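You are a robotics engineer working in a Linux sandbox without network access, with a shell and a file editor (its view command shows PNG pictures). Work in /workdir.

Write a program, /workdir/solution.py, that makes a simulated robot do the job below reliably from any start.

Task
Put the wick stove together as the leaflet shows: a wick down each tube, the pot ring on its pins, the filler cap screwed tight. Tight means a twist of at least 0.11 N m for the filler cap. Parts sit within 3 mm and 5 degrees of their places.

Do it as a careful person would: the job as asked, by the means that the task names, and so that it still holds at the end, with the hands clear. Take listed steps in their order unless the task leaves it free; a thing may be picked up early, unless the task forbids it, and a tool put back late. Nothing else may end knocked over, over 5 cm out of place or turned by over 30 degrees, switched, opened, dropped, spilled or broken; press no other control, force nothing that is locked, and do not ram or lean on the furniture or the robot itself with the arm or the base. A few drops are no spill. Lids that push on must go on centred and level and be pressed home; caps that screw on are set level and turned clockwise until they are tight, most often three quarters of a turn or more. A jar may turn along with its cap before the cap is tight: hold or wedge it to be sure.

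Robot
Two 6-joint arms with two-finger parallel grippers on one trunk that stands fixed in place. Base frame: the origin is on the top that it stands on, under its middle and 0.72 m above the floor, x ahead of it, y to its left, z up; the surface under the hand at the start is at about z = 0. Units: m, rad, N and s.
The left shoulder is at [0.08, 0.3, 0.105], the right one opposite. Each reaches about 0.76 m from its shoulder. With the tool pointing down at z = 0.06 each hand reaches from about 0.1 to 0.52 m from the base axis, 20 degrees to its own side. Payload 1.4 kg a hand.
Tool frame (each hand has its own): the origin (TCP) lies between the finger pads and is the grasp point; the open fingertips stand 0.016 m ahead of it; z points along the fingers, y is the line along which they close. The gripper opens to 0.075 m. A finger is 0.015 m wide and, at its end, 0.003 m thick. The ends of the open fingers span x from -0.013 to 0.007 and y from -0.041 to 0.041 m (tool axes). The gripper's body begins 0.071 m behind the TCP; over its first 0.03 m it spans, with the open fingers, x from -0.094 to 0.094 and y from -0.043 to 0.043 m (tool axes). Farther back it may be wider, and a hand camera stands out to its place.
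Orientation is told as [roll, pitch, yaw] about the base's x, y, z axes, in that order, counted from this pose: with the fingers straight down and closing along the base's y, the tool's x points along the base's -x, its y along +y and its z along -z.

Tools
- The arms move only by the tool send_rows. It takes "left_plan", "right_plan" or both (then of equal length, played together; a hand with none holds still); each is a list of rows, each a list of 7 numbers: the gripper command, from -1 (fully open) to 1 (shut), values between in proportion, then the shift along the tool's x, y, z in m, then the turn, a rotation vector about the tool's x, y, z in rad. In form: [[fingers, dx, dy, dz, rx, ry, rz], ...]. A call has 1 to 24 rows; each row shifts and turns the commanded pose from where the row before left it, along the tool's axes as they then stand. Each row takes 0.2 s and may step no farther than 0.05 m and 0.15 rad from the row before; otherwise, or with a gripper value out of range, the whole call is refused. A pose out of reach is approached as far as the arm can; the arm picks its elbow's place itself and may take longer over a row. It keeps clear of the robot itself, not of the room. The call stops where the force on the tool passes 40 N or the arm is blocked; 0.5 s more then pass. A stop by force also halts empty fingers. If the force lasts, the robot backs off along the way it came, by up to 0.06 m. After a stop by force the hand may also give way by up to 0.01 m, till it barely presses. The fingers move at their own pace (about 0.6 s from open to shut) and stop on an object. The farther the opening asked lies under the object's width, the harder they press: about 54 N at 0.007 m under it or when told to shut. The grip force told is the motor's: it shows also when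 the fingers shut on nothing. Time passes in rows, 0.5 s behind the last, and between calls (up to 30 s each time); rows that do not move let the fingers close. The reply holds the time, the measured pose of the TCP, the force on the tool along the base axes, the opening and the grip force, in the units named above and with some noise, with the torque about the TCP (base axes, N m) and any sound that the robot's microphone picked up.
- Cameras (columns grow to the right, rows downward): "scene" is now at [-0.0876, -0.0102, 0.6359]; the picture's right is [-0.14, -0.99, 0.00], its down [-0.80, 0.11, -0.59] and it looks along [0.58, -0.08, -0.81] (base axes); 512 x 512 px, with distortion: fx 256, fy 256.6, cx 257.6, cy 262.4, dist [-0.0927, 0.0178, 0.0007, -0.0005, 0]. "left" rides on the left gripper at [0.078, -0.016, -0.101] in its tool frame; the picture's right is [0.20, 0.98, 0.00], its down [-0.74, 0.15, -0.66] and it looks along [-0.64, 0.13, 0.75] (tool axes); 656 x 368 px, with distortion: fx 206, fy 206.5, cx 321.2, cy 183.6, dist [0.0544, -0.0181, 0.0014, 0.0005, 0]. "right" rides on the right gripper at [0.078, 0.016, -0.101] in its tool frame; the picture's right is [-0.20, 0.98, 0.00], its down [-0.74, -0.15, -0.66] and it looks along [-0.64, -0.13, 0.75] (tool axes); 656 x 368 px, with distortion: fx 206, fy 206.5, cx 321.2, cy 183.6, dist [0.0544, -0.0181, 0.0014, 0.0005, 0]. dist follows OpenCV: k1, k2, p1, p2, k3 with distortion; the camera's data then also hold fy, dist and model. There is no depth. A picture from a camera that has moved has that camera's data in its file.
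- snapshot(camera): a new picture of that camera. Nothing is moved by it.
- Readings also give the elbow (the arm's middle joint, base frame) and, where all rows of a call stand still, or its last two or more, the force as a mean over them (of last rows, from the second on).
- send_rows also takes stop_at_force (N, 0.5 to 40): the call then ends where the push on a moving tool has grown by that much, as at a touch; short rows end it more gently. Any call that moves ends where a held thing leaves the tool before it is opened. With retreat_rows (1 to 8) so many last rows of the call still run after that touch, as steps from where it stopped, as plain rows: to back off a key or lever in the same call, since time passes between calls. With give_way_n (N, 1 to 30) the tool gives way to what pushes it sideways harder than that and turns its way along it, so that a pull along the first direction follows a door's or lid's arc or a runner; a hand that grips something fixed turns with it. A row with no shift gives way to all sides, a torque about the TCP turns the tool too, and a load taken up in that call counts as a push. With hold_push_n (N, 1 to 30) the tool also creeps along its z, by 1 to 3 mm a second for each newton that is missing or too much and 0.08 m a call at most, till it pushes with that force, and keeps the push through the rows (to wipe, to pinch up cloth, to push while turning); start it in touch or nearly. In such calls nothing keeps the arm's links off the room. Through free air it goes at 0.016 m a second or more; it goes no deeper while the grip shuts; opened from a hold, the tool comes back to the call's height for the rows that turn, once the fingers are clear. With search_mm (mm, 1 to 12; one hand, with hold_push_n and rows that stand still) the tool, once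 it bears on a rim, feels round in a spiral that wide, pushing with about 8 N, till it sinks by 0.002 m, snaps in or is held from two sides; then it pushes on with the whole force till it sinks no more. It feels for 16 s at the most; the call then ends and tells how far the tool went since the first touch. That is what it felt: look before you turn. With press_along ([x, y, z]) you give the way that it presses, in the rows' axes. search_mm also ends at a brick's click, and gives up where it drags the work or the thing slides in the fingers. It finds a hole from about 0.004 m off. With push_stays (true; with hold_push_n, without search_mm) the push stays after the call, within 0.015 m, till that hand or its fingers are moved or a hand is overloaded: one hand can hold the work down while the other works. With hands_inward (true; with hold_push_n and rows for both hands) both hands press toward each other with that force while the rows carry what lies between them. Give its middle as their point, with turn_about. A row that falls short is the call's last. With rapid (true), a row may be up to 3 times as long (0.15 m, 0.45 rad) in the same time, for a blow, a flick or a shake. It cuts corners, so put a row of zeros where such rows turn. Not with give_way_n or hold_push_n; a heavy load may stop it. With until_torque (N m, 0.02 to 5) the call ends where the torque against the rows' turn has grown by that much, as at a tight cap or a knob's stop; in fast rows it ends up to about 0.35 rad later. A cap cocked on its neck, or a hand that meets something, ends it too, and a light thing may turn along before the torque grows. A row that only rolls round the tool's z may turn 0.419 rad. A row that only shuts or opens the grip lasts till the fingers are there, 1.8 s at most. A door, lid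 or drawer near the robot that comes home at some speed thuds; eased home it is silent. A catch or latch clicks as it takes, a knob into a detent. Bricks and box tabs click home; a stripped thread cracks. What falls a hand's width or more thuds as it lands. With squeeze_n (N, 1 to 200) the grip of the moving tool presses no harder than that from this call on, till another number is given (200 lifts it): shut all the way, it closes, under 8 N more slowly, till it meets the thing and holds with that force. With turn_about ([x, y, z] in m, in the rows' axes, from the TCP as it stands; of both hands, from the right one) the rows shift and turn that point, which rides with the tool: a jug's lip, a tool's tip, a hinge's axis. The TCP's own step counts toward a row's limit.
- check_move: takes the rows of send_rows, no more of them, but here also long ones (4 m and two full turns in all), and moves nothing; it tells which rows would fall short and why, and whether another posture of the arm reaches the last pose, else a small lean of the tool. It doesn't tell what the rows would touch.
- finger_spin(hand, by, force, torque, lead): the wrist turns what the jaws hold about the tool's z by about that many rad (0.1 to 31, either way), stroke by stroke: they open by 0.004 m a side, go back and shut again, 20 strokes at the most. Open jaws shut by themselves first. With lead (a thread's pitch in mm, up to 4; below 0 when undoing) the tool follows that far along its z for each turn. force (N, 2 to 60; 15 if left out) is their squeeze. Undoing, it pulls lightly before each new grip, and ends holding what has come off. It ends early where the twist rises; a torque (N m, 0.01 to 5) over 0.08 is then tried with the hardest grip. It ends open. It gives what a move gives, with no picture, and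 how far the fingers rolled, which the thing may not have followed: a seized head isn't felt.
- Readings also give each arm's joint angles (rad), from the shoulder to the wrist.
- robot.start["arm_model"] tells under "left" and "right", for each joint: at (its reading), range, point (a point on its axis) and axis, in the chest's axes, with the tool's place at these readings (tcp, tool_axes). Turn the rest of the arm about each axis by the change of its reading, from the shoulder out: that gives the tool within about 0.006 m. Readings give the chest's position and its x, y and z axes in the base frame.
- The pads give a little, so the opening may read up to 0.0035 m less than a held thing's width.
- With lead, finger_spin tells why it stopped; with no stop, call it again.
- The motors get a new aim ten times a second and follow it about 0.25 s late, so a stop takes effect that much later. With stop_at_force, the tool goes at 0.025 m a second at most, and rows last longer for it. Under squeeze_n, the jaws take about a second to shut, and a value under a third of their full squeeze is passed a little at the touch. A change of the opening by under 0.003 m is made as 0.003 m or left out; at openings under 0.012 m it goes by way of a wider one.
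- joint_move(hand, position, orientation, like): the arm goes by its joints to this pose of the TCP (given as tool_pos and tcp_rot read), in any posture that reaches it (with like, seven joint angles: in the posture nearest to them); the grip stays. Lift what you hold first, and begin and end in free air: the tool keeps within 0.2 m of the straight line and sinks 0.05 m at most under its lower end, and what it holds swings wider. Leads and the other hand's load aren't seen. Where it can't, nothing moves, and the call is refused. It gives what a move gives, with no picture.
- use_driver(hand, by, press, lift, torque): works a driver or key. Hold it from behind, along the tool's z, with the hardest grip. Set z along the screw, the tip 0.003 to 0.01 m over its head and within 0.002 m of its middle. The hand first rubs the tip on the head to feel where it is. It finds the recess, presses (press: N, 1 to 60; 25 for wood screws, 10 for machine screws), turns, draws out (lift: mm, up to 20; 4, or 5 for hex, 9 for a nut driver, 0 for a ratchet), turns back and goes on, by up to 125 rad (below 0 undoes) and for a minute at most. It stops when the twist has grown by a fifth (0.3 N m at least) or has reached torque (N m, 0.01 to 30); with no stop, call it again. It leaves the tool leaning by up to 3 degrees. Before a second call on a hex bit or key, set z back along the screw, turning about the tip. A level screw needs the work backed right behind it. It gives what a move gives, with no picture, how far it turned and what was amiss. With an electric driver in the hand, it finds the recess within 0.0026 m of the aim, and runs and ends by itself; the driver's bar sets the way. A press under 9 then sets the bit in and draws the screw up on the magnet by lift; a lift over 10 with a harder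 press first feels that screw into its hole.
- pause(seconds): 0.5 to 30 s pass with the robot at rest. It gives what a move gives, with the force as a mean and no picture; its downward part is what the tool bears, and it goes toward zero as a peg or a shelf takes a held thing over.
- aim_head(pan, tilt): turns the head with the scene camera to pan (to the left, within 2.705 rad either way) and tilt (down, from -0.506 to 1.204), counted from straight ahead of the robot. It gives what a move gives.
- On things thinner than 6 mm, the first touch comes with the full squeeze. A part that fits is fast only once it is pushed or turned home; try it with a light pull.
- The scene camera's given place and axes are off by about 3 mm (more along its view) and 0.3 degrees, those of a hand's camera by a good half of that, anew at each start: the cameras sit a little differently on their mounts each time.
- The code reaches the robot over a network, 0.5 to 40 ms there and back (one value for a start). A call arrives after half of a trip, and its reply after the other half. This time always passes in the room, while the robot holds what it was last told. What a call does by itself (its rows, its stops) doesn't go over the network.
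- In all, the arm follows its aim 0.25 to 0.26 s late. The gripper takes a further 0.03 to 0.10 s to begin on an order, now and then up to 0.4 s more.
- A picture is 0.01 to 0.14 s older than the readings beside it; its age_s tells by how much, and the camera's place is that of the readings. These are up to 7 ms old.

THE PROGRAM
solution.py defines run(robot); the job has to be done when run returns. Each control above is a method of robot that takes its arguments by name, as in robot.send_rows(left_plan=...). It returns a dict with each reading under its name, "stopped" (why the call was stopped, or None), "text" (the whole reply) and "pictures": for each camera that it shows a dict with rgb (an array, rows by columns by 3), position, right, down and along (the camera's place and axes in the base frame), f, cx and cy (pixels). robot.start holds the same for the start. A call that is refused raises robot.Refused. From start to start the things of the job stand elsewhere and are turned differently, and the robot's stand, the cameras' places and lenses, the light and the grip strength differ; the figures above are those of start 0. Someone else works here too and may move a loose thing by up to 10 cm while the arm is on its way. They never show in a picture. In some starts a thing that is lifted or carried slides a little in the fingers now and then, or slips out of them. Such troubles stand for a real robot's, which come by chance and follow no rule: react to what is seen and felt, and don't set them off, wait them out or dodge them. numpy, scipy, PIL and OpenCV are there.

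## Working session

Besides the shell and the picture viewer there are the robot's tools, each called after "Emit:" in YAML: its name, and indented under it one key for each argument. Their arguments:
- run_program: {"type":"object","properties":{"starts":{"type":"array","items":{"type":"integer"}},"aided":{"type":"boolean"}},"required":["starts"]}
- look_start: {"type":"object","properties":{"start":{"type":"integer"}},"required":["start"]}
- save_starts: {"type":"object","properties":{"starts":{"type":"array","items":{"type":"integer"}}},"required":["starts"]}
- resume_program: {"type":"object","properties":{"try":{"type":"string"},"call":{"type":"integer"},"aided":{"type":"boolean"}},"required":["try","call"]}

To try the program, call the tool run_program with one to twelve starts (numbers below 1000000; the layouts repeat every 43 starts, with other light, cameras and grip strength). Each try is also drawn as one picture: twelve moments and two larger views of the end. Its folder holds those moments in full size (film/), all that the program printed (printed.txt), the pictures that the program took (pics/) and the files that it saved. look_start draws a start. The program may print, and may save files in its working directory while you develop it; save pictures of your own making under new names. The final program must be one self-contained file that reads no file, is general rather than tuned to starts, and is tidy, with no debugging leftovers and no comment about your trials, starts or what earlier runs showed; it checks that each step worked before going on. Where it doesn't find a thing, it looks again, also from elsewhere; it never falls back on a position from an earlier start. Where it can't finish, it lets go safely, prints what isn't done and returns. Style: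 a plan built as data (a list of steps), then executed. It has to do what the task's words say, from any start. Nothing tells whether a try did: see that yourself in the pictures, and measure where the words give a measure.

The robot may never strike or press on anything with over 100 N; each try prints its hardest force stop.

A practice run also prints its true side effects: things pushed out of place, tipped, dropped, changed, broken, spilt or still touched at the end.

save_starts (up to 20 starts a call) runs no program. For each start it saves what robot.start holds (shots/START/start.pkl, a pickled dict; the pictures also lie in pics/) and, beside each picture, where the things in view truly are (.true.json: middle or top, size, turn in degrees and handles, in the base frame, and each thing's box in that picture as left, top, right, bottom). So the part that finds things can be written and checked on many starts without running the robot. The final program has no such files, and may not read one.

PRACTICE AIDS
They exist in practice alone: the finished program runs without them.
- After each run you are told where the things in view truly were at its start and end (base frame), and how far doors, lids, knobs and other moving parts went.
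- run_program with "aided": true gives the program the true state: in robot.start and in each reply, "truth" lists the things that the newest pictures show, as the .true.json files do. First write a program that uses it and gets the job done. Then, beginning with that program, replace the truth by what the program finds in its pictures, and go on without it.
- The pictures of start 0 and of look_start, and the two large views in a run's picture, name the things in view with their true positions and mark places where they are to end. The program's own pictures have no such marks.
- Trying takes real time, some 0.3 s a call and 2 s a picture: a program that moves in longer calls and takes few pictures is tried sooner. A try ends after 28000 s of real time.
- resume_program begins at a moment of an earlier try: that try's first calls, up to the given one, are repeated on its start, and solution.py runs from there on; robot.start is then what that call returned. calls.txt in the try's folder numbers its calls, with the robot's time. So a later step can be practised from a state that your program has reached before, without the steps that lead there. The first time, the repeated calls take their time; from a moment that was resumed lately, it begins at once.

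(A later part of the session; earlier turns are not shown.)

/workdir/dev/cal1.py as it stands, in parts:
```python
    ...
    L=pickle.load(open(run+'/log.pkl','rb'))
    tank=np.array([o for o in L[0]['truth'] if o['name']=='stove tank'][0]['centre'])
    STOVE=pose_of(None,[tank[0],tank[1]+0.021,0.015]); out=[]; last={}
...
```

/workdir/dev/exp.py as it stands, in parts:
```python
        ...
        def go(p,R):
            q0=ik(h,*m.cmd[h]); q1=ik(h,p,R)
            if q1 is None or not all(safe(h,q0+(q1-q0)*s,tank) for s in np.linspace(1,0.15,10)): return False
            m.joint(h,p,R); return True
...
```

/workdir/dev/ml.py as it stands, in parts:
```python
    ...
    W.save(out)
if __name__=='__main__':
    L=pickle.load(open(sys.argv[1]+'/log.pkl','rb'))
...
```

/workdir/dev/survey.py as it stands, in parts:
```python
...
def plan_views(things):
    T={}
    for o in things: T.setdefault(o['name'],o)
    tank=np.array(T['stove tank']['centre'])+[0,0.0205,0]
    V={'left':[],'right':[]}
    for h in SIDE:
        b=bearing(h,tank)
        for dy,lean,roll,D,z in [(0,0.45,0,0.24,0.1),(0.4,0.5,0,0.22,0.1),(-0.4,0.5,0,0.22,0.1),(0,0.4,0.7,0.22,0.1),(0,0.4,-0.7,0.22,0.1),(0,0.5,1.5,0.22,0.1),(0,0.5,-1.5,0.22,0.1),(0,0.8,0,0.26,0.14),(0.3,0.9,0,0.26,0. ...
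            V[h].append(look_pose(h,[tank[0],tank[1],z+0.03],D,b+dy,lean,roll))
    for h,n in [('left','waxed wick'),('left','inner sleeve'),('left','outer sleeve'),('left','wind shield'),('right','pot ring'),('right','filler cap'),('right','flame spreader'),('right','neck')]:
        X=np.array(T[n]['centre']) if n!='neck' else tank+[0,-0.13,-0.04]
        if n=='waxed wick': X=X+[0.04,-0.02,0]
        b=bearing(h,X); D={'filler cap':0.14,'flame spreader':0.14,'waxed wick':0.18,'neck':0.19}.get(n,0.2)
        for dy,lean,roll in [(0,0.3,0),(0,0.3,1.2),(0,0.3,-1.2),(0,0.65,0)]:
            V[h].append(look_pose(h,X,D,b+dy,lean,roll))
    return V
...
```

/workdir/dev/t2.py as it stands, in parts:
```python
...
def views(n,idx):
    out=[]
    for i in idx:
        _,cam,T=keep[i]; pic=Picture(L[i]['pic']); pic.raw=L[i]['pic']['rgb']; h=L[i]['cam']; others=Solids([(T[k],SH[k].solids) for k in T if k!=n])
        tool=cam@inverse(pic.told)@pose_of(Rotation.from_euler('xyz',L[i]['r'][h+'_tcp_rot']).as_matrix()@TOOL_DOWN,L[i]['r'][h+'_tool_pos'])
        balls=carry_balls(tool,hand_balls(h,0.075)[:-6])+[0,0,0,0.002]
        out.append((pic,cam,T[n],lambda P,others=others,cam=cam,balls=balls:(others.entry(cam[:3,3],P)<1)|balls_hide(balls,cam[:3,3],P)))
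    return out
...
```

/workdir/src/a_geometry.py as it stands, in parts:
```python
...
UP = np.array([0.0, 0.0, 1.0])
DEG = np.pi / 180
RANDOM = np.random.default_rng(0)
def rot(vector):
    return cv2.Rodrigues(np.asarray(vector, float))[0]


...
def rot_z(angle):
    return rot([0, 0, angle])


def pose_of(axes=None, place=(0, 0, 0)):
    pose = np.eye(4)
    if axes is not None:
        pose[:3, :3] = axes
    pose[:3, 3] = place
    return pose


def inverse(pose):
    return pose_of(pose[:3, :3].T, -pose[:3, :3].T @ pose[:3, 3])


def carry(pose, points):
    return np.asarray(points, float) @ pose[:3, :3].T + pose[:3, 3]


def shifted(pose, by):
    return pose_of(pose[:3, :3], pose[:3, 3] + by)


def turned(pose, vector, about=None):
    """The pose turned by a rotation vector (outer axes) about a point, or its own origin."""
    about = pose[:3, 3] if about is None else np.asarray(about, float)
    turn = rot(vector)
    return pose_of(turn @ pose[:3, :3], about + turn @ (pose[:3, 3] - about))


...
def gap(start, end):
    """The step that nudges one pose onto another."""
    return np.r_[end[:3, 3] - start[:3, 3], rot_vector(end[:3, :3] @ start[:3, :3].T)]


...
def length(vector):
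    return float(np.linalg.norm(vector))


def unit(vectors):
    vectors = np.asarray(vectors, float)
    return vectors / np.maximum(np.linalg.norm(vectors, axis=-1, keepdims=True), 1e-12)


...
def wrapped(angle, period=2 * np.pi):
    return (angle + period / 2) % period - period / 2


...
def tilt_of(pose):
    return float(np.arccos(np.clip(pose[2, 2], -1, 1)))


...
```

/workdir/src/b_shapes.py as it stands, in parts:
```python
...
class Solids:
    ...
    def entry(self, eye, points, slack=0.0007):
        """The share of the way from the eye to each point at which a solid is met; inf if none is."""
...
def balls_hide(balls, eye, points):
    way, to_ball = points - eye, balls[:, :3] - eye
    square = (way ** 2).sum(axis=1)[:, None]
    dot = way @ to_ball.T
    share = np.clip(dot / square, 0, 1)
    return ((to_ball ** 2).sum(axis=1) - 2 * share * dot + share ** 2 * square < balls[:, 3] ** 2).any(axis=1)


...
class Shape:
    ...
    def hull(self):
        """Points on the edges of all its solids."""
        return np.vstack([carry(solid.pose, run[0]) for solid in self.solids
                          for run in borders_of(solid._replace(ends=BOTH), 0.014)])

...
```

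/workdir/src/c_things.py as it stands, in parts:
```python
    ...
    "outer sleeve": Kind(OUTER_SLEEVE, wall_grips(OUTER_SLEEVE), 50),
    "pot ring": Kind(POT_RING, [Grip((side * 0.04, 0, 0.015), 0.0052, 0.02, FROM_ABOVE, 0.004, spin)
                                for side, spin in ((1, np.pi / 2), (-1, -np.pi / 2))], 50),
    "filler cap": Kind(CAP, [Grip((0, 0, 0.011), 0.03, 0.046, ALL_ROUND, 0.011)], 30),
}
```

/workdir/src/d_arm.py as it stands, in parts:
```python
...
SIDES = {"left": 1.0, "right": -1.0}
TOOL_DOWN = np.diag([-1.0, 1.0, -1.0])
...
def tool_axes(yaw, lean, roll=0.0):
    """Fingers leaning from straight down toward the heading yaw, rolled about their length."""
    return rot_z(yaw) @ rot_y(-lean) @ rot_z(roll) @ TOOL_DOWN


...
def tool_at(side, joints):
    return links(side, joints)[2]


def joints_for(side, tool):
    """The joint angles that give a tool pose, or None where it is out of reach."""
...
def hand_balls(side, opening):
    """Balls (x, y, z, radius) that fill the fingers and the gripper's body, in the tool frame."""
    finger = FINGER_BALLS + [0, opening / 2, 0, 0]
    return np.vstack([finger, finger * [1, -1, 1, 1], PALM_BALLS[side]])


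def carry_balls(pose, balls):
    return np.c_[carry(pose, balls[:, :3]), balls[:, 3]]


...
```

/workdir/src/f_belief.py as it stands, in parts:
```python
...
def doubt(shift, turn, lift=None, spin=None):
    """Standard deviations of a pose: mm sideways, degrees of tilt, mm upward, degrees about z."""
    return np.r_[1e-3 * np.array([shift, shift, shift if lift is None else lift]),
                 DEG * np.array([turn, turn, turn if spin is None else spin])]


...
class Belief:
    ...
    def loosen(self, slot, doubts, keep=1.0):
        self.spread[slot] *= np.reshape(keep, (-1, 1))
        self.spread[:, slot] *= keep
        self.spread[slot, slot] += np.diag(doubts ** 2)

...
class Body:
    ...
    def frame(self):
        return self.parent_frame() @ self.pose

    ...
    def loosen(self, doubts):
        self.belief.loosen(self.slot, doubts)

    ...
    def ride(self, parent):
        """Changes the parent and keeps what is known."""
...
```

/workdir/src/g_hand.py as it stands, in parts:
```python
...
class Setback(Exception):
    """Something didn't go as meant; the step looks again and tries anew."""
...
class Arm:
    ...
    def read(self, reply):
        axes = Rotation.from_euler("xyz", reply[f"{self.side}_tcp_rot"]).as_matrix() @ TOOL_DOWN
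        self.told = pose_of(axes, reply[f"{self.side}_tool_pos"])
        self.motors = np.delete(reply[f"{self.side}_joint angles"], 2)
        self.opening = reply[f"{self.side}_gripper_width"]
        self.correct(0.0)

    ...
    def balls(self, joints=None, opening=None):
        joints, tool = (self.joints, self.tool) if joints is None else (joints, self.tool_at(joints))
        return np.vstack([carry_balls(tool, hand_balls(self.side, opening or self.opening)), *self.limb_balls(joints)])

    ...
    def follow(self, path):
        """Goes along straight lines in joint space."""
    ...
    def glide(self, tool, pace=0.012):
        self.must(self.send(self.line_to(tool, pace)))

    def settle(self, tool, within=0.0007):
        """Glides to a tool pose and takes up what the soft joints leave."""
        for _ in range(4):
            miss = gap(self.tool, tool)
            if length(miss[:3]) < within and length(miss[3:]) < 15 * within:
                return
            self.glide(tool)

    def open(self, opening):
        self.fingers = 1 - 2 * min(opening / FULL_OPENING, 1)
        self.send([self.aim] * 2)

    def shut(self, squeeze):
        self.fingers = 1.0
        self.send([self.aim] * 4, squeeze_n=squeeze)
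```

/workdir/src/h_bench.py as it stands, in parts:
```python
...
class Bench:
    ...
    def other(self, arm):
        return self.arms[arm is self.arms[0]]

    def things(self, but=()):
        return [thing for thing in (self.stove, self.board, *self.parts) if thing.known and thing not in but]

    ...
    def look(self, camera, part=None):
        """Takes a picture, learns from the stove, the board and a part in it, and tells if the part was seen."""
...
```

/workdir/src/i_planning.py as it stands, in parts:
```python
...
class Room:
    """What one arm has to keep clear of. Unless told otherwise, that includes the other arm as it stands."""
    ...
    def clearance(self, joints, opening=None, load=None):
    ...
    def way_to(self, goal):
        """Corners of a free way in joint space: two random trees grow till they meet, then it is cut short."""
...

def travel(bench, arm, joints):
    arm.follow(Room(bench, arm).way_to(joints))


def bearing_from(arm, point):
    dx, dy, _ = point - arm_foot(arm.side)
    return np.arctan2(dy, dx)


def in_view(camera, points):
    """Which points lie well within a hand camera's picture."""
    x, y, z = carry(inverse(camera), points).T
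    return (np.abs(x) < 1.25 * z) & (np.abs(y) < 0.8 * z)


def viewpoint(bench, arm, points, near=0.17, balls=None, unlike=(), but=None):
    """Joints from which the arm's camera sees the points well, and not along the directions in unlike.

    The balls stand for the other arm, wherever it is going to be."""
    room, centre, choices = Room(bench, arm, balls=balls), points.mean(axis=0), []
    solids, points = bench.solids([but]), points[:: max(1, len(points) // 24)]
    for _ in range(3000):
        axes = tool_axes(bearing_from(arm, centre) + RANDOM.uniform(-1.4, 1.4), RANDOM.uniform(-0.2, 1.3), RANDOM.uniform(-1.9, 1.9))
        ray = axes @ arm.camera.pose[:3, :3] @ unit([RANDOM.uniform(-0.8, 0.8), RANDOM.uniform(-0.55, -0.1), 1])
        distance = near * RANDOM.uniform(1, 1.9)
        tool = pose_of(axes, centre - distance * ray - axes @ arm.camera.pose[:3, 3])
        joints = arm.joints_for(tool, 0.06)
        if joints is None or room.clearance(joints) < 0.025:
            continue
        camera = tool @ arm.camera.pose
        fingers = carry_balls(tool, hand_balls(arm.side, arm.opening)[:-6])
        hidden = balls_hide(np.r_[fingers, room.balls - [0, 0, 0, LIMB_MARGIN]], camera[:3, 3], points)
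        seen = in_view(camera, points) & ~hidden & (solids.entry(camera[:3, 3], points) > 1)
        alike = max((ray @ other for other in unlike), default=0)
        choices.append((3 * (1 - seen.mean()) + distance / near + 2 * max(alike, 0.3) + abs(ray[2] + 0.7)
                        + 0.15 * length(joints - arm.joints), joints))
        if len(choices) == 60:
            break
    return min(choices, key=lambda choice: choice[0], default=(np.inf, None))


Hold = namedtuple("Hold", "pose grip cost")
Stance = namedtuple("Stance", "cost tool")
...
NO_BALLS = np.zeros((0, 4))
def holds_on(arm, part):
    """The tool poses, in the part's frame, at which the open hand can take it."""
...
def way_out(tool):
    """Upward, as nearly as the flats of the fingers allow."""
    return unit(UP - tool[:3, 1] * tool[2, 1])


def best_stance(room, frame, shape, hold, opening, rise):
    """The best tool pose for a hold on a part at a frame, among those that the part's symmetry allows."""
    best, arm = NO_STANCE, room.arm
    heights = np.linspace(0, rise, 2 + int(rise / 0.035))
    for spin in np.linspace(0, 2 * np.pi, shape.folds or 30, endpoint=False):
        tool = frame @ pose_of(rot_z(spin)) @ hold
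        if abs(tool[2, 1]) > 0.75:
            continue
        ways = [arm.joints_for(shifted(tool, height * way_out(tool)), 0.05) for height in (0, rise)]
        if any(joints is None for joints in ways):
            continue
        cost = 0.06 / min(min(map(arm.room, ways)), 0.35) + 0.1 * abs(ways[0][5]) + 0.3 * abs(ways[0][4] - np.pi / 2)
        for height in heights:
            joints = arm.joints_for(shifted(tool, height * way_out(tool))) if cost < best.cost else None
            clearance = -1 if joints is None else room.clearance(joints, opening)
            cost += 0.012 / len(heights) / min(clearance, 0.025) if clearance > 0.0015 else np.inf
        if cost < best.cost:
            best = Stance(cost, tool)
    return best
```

```bash
cd /workdir; python3 - <<'EOF'
s=open('src/i_planning.py').read()
a=s.index('def viewpoint'); b=s.index('Hold = namedtuple')
s=s[:a]+'''def viewpoint(bench, arm, points, near=0.17, balls=None, unlike=(), but=None, stay=False):
    """A cost, and joints from which the arm's camera sees the points, not along the directions in unlike.

    The balls stand for the other arm, wherever it is going to be."""
    room, solids, centre = Room(bench, arm, balls=balls), bench.solids([but]), points.mean(axis=0)
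    points = points[:: max(1, len(points) // 24)]

    def cost_of(joints):
        if joints is None or room.clearance(joints) < 0.025:
            return np.inf
        tool = arm.tool_at(joints)
        camera = tool @ arm.camera.pose
        eye, ray = camera[:3, 3], unit(centre - camera[:3, 3])
        screens = np.r_[carry_balls(tool, hand_balls(arm.side, arm.opening)[:-6]), room.balls]
        seen = in_view(camera, points) & ~balls_hide(screens, eye, points) & (solids.entry(eye, points) > 1)
        alike = max([0.3] + [ray @ other for other in unlike])
        return (4 * (1 - seen.mean()) + max(length(centre - eye) / near, 1) + 2 * alike + abs(ray[2] + 0.65)
                + 0.15 * length(joints - arm.joints))

    choices = [(cost_of(arm.joints) - 0.4, arm.joints)] if stay else []
    for _ in range(4000):
        axes = tool_axes(bearing_from(arm, centre) + RANDOM.uniform(-1.4, 1.4), RANDOM.uniform(-0.2, 1.3), RANDOM.uniform(-1.9, 1.9))
        ray = axes @ arm.camera.pose[:3, :3] @ unit([RANDOM.uniform(-0.8, 0.8), RANDOM.uniform(-0.55, -0.1), 1])
        eye = centre - near * RANDOM.uniform(1, 1.9) * ray
        joints = arm.joints_for(pose_of(axes, eye - axes @ arm.camera.pose[:3, 3]), 0.06)
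        cost = cost_of(joints)
        if cost < np.inf:
            choices.append((cost, joints))
        if len(choices) == 80:
            break
    return min(choices, key=lambda choice: choice[0], default=(np.inf, None))


'''+s[b:]
s=s.replace('''def travel(bench, arm, joints):
    arm.follow(Room(bench, arm).way_to(joints))
''','''def travel(bench, arm, joints):
    if joints is None:
        raise Setback(f"the {arm.side} arm has no place to go to")
    if length(joints - arm.joints) > 0.005:
        arm.follow(Room(bench, arm).way_to(joints))
''')
s=s.replace('''def best_stance(''','''def above(tool, height):
    return shifted(tool, height * way_out(tool))


def best_stance(''').replace("shifted(tool, height * way_out(tool)), 0.05","above(tool, height), 0.05").replace("arm.joints_for(shifted(tool, height * way_out(tool)))","arm.joints_for(above(tool, height))")
open('src/i_planning.py','w').write(s)
EOF
cat > src/j_finding.py <<'EOF'
# ======================================================================================
# Finding things.
# ======================================================================================


def view_from(bench, arm, points, **wishes):
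    """Takes the arm to where it sees the points, and gives the direction of its view."""
    travel(bench, arm, viewpoint(bench, arm, points, **wishes)[1])
    return unit(points.mean(axis=0) - arm.camera.frame()[:3, 3])


def raise_hands(bench):
    for arm in bench.arms:
        arm.glide(turned(shifted(arm.tool, [0, 0, 0.06]), [0, -0.3, 0]), pace=0.025)


def learn_arms(bench):
    """Each hand looks at the stove from several sides, which shows how its readings are off."""
    points = carry(bench.stove.frame(), np.r_[TUBE_PLACES + PLATE_TOP * UP * 1.02, POST_PLACES * 0.9 + PIN_SHOULDER * UP])
    for arm in bench.arms:
        home, views = arm.joints, []
        for near in (0.3, 0.26, 0.23, 0.21):
            views.append(view_from(bench, arm, points, near=near, unlike=views))
            bench.look(arm.camera)
        travel(bench, arm, home)
EOF
cat > src/k_skills.py <<'EOF'
# ======================================================================================
# Skills: taking a part and seating it.
# ======================================================================================

# The seat is the part's frame in the stove's. The other three are heights of the part over its seat:
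# where the way straight down begins, where the part meets the stove, and where the fingers let go.
Step = namedtuple("Step", "name seat rise entry release")
Move = namedtuple("Move", "cost arm hold taking setting")


def rise_over(part, tool):
    return max(0.048, part.hull()[:, 2].max() - tool[2, 3] + 0.04)


def setting_stance(room, bench, part, step, hold, opening):
    seat = shifted(bench.stove.frame() @ step.seat, step.release * UP)
    return best_stance(room, seat, part.shape, hold, opening, step.rise - step.release)


def best_move(bench, part, step):
    """The arm and the hold that suit both the place where the part is and its seat."""
    best = Move(np.inf, None, None, None, None)
    for arm in bench.arms:
        room = Room(bench, arm, [part], NO_BALLS)
        for hold in sorted(holds_on(arm, part), key=lambda hold: hold.cost):
            if hold.cost + 1.2 > best.cost:
                break
            rise = rise_over(part, part.frame() @ hold.pose)
            taking = best_stance(room, part.frame(), part.shape, hold.pose, hold.grip.opening, rise)
            if hold.cost + taking.cost + 0.6 < best.cost:
                setting = setting_stance(room, bench, part, step, hold.pose, hold.grip.opening)
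                best = min(best, Move(hold.cost + taking.cost + setting.cost, arm, hold, taking.tool, setting.tool),
                           key=lambda move: move.cost)
    return best


def balls_at(arm, tools):
    return np.vstack([arm.balls()] + [arm.balls(joints) for joints in map(arm.joints_for, tools) if joints is not None])


def post_watch(bench, arm, part, step, setting, also=()):
    """Takes the other arm out of the way, to where it sees the part come down on its seat."""
    seat = bench.stove.frame() @ step.seat
    low = part.shape.hull[part.shape.hull[:, 2] < 0.02]
    points = carry(shifted(seat, (step.entry + 0.008) * UP), low)
    tools = [above(setting, height) for height in (0, (step.rise - step.release) / 2, step.rise - step.release)]
    own_view = unit(points.mean(axis=0) - (setting @ arm.camera.pose)[:3, 3])
    view_from(bench, bench.other(arm), points, near=0.16 + part.shape.size / 2, balls=balls_at(arm, tools + list(also)),
              unlike=[own_view, -own_view], but=part, stay=True)


def take(bench, arm, part, hold, tool):
    rise, grasp = rise_over(part, tool), inverse(part.frame()) @ tool
    arm.open(hold.grip.opening)
    travel(bench, arm, arm.joints_for(above(tool, rise)))
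    for height in (0.6 * rise, 0.0):
        if not bench.look(arm.camera, part):
            part.known = False
            raise Setback(f"the {part.name} isn't where it was")
        if length(gap(tool, part.frame() @ grasp)[:3]) > 0.008:
            raise Setback(f"the {part.name} has been moved")
        arm.glide(above(part.frame() @ grasp, height))
    arm.settle(part.frame() @ grasp, 0.001)
    arm.shut(part.kind.squeeze)
    if not -0.0045 < arm.opening - hold.grip.width < 0.003 or arm.opening < 0.0005:
        let_go(bench, arm, hold.grip.opening, rise)
        raise Setback(f"the fingers missed the {part.name}")
    arm.load, arm.hold = part, hold
    part.ride(arm)
    off_centre = carry(part.pose, carry(grasp, [0, 0, hold.grip.ahead]))[1]
    part.pose = shifted(part.pose, [0, -off_centre, 0])
    part.loosen(doubt(0.8, 2))
    arm.glide(above(arm.tool, rise))
    part.loosen(doubt(0.5, 2))
    bench.look(arm.camera, part)


def let_go(bench, arm, opening, rise):
    if arm.load:
        arm.load.ride(bench.stove)
    arm.load = None
    arm.open(opening)
    arm.glide(above(arm.tool, rise))


def tool_for(part, frame, like):
    """The tool pose that puts a held part at a frame, spun about its axis to be most like a given one."""
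    axes = frame[:3, :3].T @ like[:3, :3] @ part.pose[:3, :3]
    spin = np.arctan2(axes[1, 0] - axes[0, 1], axes[0, 0] + axes[1, 1])
    if part.shape.folds:
        spin -= wrapped(spin, 2 * np.pi / part.shape.folds)
    return frame @ pose_of(rot_z(spin)) @ inverse(part.pose)


def off_seat(bench, part, step):
    """How far the part is from its seat: sideways, upward, and in tilt."""
    pose = inverse(bench.stove.frame() @ step.seat) @ part.frame()
    return length(pose[:2, 3]), pose[2, 3], tilt_of(pose)


def watch(bench, arm, part):
    part.loosen(doubt(0.2, 0.4))
    if not any([bench.look(hand.camera, part) for hand in (arm, bench.other(arm))]):
        raise Setback(f"the {part.name} isn't to be seen in the hand")


def set_down(bench, arm, part, step, setting):
    def tool_at_height(height):
        return tool_for(part, shifted(bench.stove.frame() @ step.seat, height * UP), setting)

    travel(bench, arm, arm.joints_for(tool_at_height(step.rise)))
    part.loosen(doubt(0.5, 1))
    heights = [height for height in (step.entry + 0.06, step.entry + 0.025) if height < step.rise - 0.015]
    for height in heights + [step.entry + 0.009, step.entry + 0.004]:
        watch(bench, arm, part)
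        arm.glide(tool_at_height(height), 0.008)
    for _ in range(5):
        watch(bench, arm, part)
        if off_seat(bench, part, step)[0] < 0.0008:
            break
        arm.settle(tool_at_height(step.entry + 0.003), 0.0005)
    if step.entry - step.release > 0.02:
        arm.glide(tool_at_height(step.entry - 0.008), 0.004)
    arm.glide(tool_at_height(step.release or -0.002), 0.005)


def seat_part(bench, part, step):
    move = best_move(bench, part, step)
    arm = move.arm
    if arm is None:
        raise Setback(f"no hold on the {part.name} suits its seat")
    post_watch(bench, arm, part, step, move.setting, [move.taking, above(move.taking, 0.05)])
    take(bench, arm, part, move.hold, move.taking)
    setting = setting_stance(Room(bench, arm), bench, part, step, inverse(part.pose), move.hold.grip.opening).tool
    if setting is None:
        raise Setback(f"the {part.name} can't be seated as it is held")
    set_down(bench, arm, part, step, setting)
    let_go(bench, arm, move.hold.grip.opening, 0.045)
    bench.stove.loosen(doubt(0.7, 0, 0, 0.4))
    part.put(bench.stove, tool_for(part, bench.stove.frame() @ step.seat, setting) @ part.pose if False else bench.stove.frame() @ step.seat, doubt(1, 1.5, 2 + 500 * step.release, 0.5))
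    return any([bench.look(hand.camera, part) for hand in bench.arms])
EOF
cat > src/l_plan.py <<'EOF'
# ======================================================================================
# The plan, in the leaflet's order.
# ======================================================================================


def seat_at(height, place=(0, 0, 0)):
    return pose_of(None, place + height * UP)


PLAN = [Step("wick", seat_at(0.036, place), 0.082, 0.055, 0.02) for place in TUBE_PLACES] + [
    Step("inner sleeve", seat_at(PLATE_TOP), 0.032, 0.0075, 0),
    Step("flame spreader", seat_at(PLATE_TOP + 0.0695), 0.03, 0.0055, 0),
    Step("wind shield", seat_at(PLATE_TOP), 0.115, 0.006, 0),
    Step("outer sleeve", seat_at(PLATE_TOP), 0.11, 0.006, 0),
    Step("pot ring", seat_at(PIN_SHOULDER), 0.04, 0.0125, 0),
    Step("filler cap", seat_at(0.066, NECK_PLACE), 0.03, 0.003, 0),
]
EOF
cat > dev/fake.py <<'EOF'
from lib import *
SHN={'waxed wick':'wick'}
def truth_frame(o,shape,lying_far=True):
    c=np.array(o['centre']); t=o['tilt']*DEG
    if o['name']=='pot ring': return pose_of(rot_z((o['yaw']+90)*DEG),c-[0,0.009,0.012])
    out=np.array([np.sign(c[0]-0.33),0,0.]); ax=rot(np.cross(UP,out)*t)
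    return pose_of(ax,c-ax@shape.middle)
class Fake:
    def __init__(s,k):
        s.start=pickle.load(open(f'shots/{k}/start.pkl','rb')); s.r=dict(s.start); s.n=0; s.rows=0
        s.truth=json.load(open(f'shots/{k}/pics/000_scene.true.json'))['things']
        for c in SIDES: s.truth+=[o for o in json.load(open(f'shots/{k}/pics/000_{c}.true.json'))['things'] if o['name'] not in [t['name'] for t in s.truth]]
        s.T={h:pose_of(Rotation.from_euler('xyz',s.start[h+'_tcp_rot']).as_matrix()@TOOL_DOWN,s.start[h+'_tool_pos']) for h in SIDES}
    def send_rows(s,left_plan=None,right_plan=None,**k):
        h='left' if left_plan else 'right'; s.n+=1
        for r in left_plan or right_plan:
            assert length(r[1:4])<=0.05 and length(r[4:])<=0.15,r
            s.T[h]=s.T[h]@pose_of(rot(r[4:]),r[1:4]); s.rows+=1
        T=s.T[h]; q=joints_for(h,T); s.r[h+'_tool_pos']=T[:3,3]; s.r[h+'_tcp_rot']=Rotation.from_matrix(T[:3,:3]@TOOL_DOWN).as_euler('xyz'); s.r[h+'_joint angles']=np.insert(q,2,0)
        s.r[h+'_gripper_width']=(1-r[0])/2*0.075 if r[0]<1 else s.width; s.r['stopped']=None; return dict(s.r)
def setup(k):
    robot=Fake(k); bench=Bench(robot); T={o['name']:o for o in robot.truth}
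    c=np.array(T['stove tank']['centre'])+[0,0.021,0]; c[2]=0.015
    bench.stove.put(None,pose_of(None,c),doubt(1,0)); bench.board.put(None,pose_of(None,c-STOVE_ON_BOARD),doubt(1,0)); bench.stove.known=bench.board.known=True
    for i,p in enumerate(bench.parts):
        p.known=True
        if p.name=='wick': p.put(bench.board,bench.board.frame()@pose_of(None,WICK_HOLES[i]),doubt(1,0))
        elif p.name in T: p.put(None,truth_frame(T[p.name],p.shape),doubt(1,0))
        else: p.put(None,pose_of(None,[0.25,-0.3-0.06*(p.name=='filler cap'),0.015]),doubt(1,0))
    return robot,bench
def desc(arm,tool):
    z=tool[:3,2]; return f"lean {np.arccos(-z[2])/DEG:.0f} q {arm.joints_for(tool).round(2)}"
if __name__=='__main__':
  for k in map(int,sys.argv[1:]):
    robot,bench=setup(k); used=set()
    for step in PLAN:
        part=next(p for p in bench.parts if p.name==step.name and p not in used); used.add(part); t=time.time()
        m=best_move(bench,part,step)
        if m.arm:
            room=Room(bench,m.arm,[part],NO_BALLS); cl=lambda tool,hs:[round(room.clearance(m.arm.joints_for(above(tool,h)),m.hold.grip.opening)*1000) for h in hs]
            print(k,step.name,f'{m.cost:.2f}',m.arm.side,'| take',desc(m.arm,m.taking),cl(m.taking,(0,0.045)),'| set',desc(m.arm,m.setting),cl(m.setting,np.linspace(0,step.rise-step.release,3)),f'{time.time()-t:.1f}s')
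        else: print(k,step.name,'NONE',part.frame()[:3,3],part.frame()[:3,2],f'{time.time()-t:.1f}s')
        part.put(bench.stove,bench.stove.frame()@step.seat,doubt(1,1))
EOF
python3 dev/fake.py 3 4 14
```

```text
3 wick 2.33 right | take lean 30 q [1.13 0.82 0.92 0.88 1.61 0.07] [13, 38] | set lean 30 q [0.88 0.28 1.51 0.92 1.89 0.6 ] [5, 32, 48] 0.6s
3 wick 2.34 right | take lean 30 q [1.13 0.68 1.15 0.84 1.81 0.44] [13, 27] | set lean 30 q [ 0.82  0.25  1.56  0.91  1.27 -0.57] [6, 27, 31] 0.5s
3 wick 2.10 left | take lean 30 q [ 0.35 -0.2   2.25  0.57  1.53 -0.06] [13, 37] | set lean 30 q [0.98 0.07 1.77 0.81 1.74 0.31] [6, 33, 49] 0.5s
3 wick 2.97 left | take lean 30 q [ 0.49 -0.13  2.19  0.56  1.61  0.06] [13, 40] | set lean 30 q [ 0.91  0.26  1.53  0.95  1.22 -0.7 ] [3, 17, 26] 0.5s
3 wick 2.26 left | take lean 30 q [ 0.34 -0.05  2.12  0.55  1.63  0.11] [13, 37] | set lean 30 q [ 0.92  0.33  1.45  0.86  1.4  -0.3 ] [5, 32, 48] 0.4s
3 wick 2.13 left | take lean 30 q [0.43 0.01 2.07 0.55 1.57 0.01] [13, 53] | set lean 30 q [0.9  0.35 1.43 0.85 1.7  0.23] [6, 27, 31] 0.4s
3 inner sleeve 1.41 left | take lean 30 q [0.29 0.49 1.42 0.71 1.61 0.07] [52, 91] | set lean 30 q [0.91 0.21 1.44 0.97 1.6  0.06] [28, 33, 40] 0.1s
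3 flame spreader 2.15 right | take lean 30 q [-0.16 -0.73  2.63  0.9   1.97  0.82] [13, 35] | set lean 30 q [ 0.83  0.11  1.43  1.08  1.57 -0.01] [9, 22, 37] 0.2s
3 wind shield 1.74 left | take lean 40 q [-0.3   0.06  2.13  0.25  1.51 -0.07] [31, 47] | set lean 40 q [ 0.68  0.13  1.68  0.67  1.34 -0.29] [11, 25, 69] 0.3s
3 outer sleeve 2.71 left | take lean 40 q [ 0.29 -0.8   2.53  0.94  2.11  0.79] [25, 40] | set lean 40 q [ 1.01  0.04  1.69  0.72  1.55 -0.03] [3, 28, 71] 0.3s
3 pot ring 2.32 right | take lean 30 q [0.12 0.4  1.66 1.15 2.09 1.7 ] [13, 53] | set lean 30 q [0.92 0.01 1.5  1.15 1.77 0.35] [13, 29, 45] 0.1s
3 filler cap 3.02 right | take lean 40 q [ 0.34 -0.57  2.7   0.34  1.78  0.26] [3, 28] | set lean 40 q [ 0.37 -0.31  2.27  0.6   1.16 -0.55] [12, 20, 22] 0.5s
4 wick 2.52 left | take lean 30 q [ 0.03 -0.45  2.42  0.65  1.58  0.02] [13, 32] | set lean 30 q [0.7  0.04 1.79 0.89 1.9  0.63] [4, 29, 42] 0.4s
4 wick 2.36 left | take lean 20 q [ 0.18 -0.26  2.25  0.8   1.56 -0.02] [13, 33] | set lean 20 q [ 0.57  0.05  1.74  1.13  1.3  -0.86] [6, 23, 32] 0.4s
4 wick 2.03 left | take lean 20 q [ 0.02 -0.12  2.13  0.77  1.58  0.02] [13, 37] | set lean 20 q [ 0.74 -0.06  1.86  1.    1.61  0.11] [6, 33, 49] 0.4s
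4 wick 3.04 left | take lean 30 q [ 0.15 -0.26  2.3   0.58  1.54 -0.05] [13, 40] | set lean 30 q [ 0.7   0.    1.82  1.01  1.14 -0.91] [3, 17, 26] 0.4s
4 wick 2.28 left | take lean 30 q [ 0.02 -0.11  2.18  0.55  1.58  0.02] [13, 37] | set lean 30 q [ 0.72  0.06  1.78  0.84  1.31 -0.47] [5, 32, 48] 0.4s
4 wick 2.10 left | take lean 30 q [ 0.13 -0.1   2.17  0.55  1.53 -0.07] [13, 46] | set lean 30 q [0.7  0.06 1.78 0.77 1.61 0.06] [6, 27, 31] 0.3s
4 inner sleeve 1.42 left | take lean 30 q [ 0.16  0.33  1.64  0.65  1.54 -0.05] [52, 58] | set lean 30 q [ 0.69 -0.07  1.73  0.96  1.5  -0.13] [28, 33, 40] 0.1s
4 flame spreader 1.97 left | take lean 30 q [1.29 0.57 1.45 0.6  1.59 0.03] [13, 51] | set lean 30 q [ 0.73 -0.05  1.6   1.08  1.62  0.09] [9, 22, 37] 0.3s
4 wind shield 1.82 left | take lean 29 q [-0.35  0.6   1.33  0.7   1.54 -0.14] [31, 75] | set lean 40 q [ 0.42 -0.05  1.86  0.74  1.18 -0.51] [11, 25, 69] 0.2s
4 outer sleeve 2.48 left | take lean 50 q [-0.   -0.78  2.65  0.44  1.89  0.28] [28, 32] | set lean 50 q [ 0.87 -0.37  2.12  0.52  1.59  0.02] [3, 33, 75] 0.3s
4 pot ring 2.49 right | take lean 50 q [-0.02  0.41  1.76  1.    0.7  -1.6 ] [14, 55] | set lean 50 q [ 0.89  0.35  1.24  0.8   1.07 -0.48] [11, 31, 51] 0.1s
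4 filler cap 2.96 right | take lean 40 q [ 0.13 -0.6   2.71  0.36  1.78  0.26] [3, 22] | set lean 40 q [ 0.7  -0.12  2.14  0.45  1.35 -0.27] [12, 20, 22] 0.5s
14 wick 2.33 right | take lean 30 q [ 1.16  0.51  1.43  0.68  1.52 -0.09] [13, 37] | set lean 30 q [0.9  0.01 1.82 0.89 1.89 0.62] [5, 32, 48] 0.6s
14 wick 2.32 left | take lean 20 q [ 0.82 -0.13  2.15  0.81  1.71  0.38] [13, 27] | set lean 20 q [ 1.    0.3   1.45  1.08  1.42 -0.45] [6, 23, 32] 0.5s
14 wick 2.15 left | take lean 30 q [ 0.59 -0.29  2.32  0.59  1.55 -0.04] [13, 38] | set lean 30 q [1.18 0.16 1.66 0.86 1.84 0.49] [6, 33, 44] 0.5s
14 wick 2.14 right | take lean 20 q [1.06 0.61 1.23 0.97 1.65 0.21] [13, 34] | set lean 20 q [ 0.91 -0.16  1.95  1.02  1.66  0.26] [6, 23, 32] 0.5s
14 wick 2.22 left | take lean 30 q [ 0.54 -0.15  2.21  0.56  1.63  0.11] [13, 37] | set lean 30 q [ 1.09  0.39  1.38  0.86  1.49 -0.15] [5, 32, 48] 0.5s
14 wick 2.17 left | take lean 30 q [ 0.62 -0.06  2.13  0.55  1.57 -0.  ] [13, 58] | set lean 30 q [1.07 0.41 1.34 0.91 1.78 0.39] [6, 27, 31] 0.5s
14 inner sleeve 1.40 left | take lean 30 q [ 0.75  0.79  0.93  0.9   1.53 -0.07] [37, 43] | set lean 30 q [1.07 0.26 1.37 0.99 1.58 0.02] [32, 38, 42] 0.1s
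14 flame spreader 2.28 right | take lean 7 q [-1.28 -0.63  2.58  1.1   1.66  1.67] [14, 22] | set lean 30 q [ 0.84 -0.16  1.69  1.09  1.57  0.01] [9, 22, 37] 0.2s
14 wind shield 1.67 left | take lean 40 q [-0.03  0.11  2.08  0.26  1.55 -0.02] [31, 76] | set lean 40 q [ 0.88  0.12  1.69  0.63  1.46 -0.13] [11, 25, 69] 0.3s
14 outer sleeve 2.53 right | take lean 47 q [ 1.31  0.22  1.9   0.23  1.27 -0.53] [23, 35] | set lean 50 q [ 0.71 -0.5   2.2   0.58  1.63  0.05] [3, 34, 75] 0.5s
14 pot ring 2.24 right | take lean 30 q [-0.03  0.19  1.94  1.    2.09  1.54] [13, 53] | set lean 30 q [ 0.96 -0.25  1.72  1.19  1.79  0.39] [13, 29, 45] 0.1s
14 filler cap 3.06 right | take lean 40 q [-0.94 -0.55  2.69  0.3   1.64  0.08] [3, 20] | set lean 40 q [ 0.2  -0.56  2.4   0.79  1.07 -0.72] [12, 20, 22] 0.4s
```

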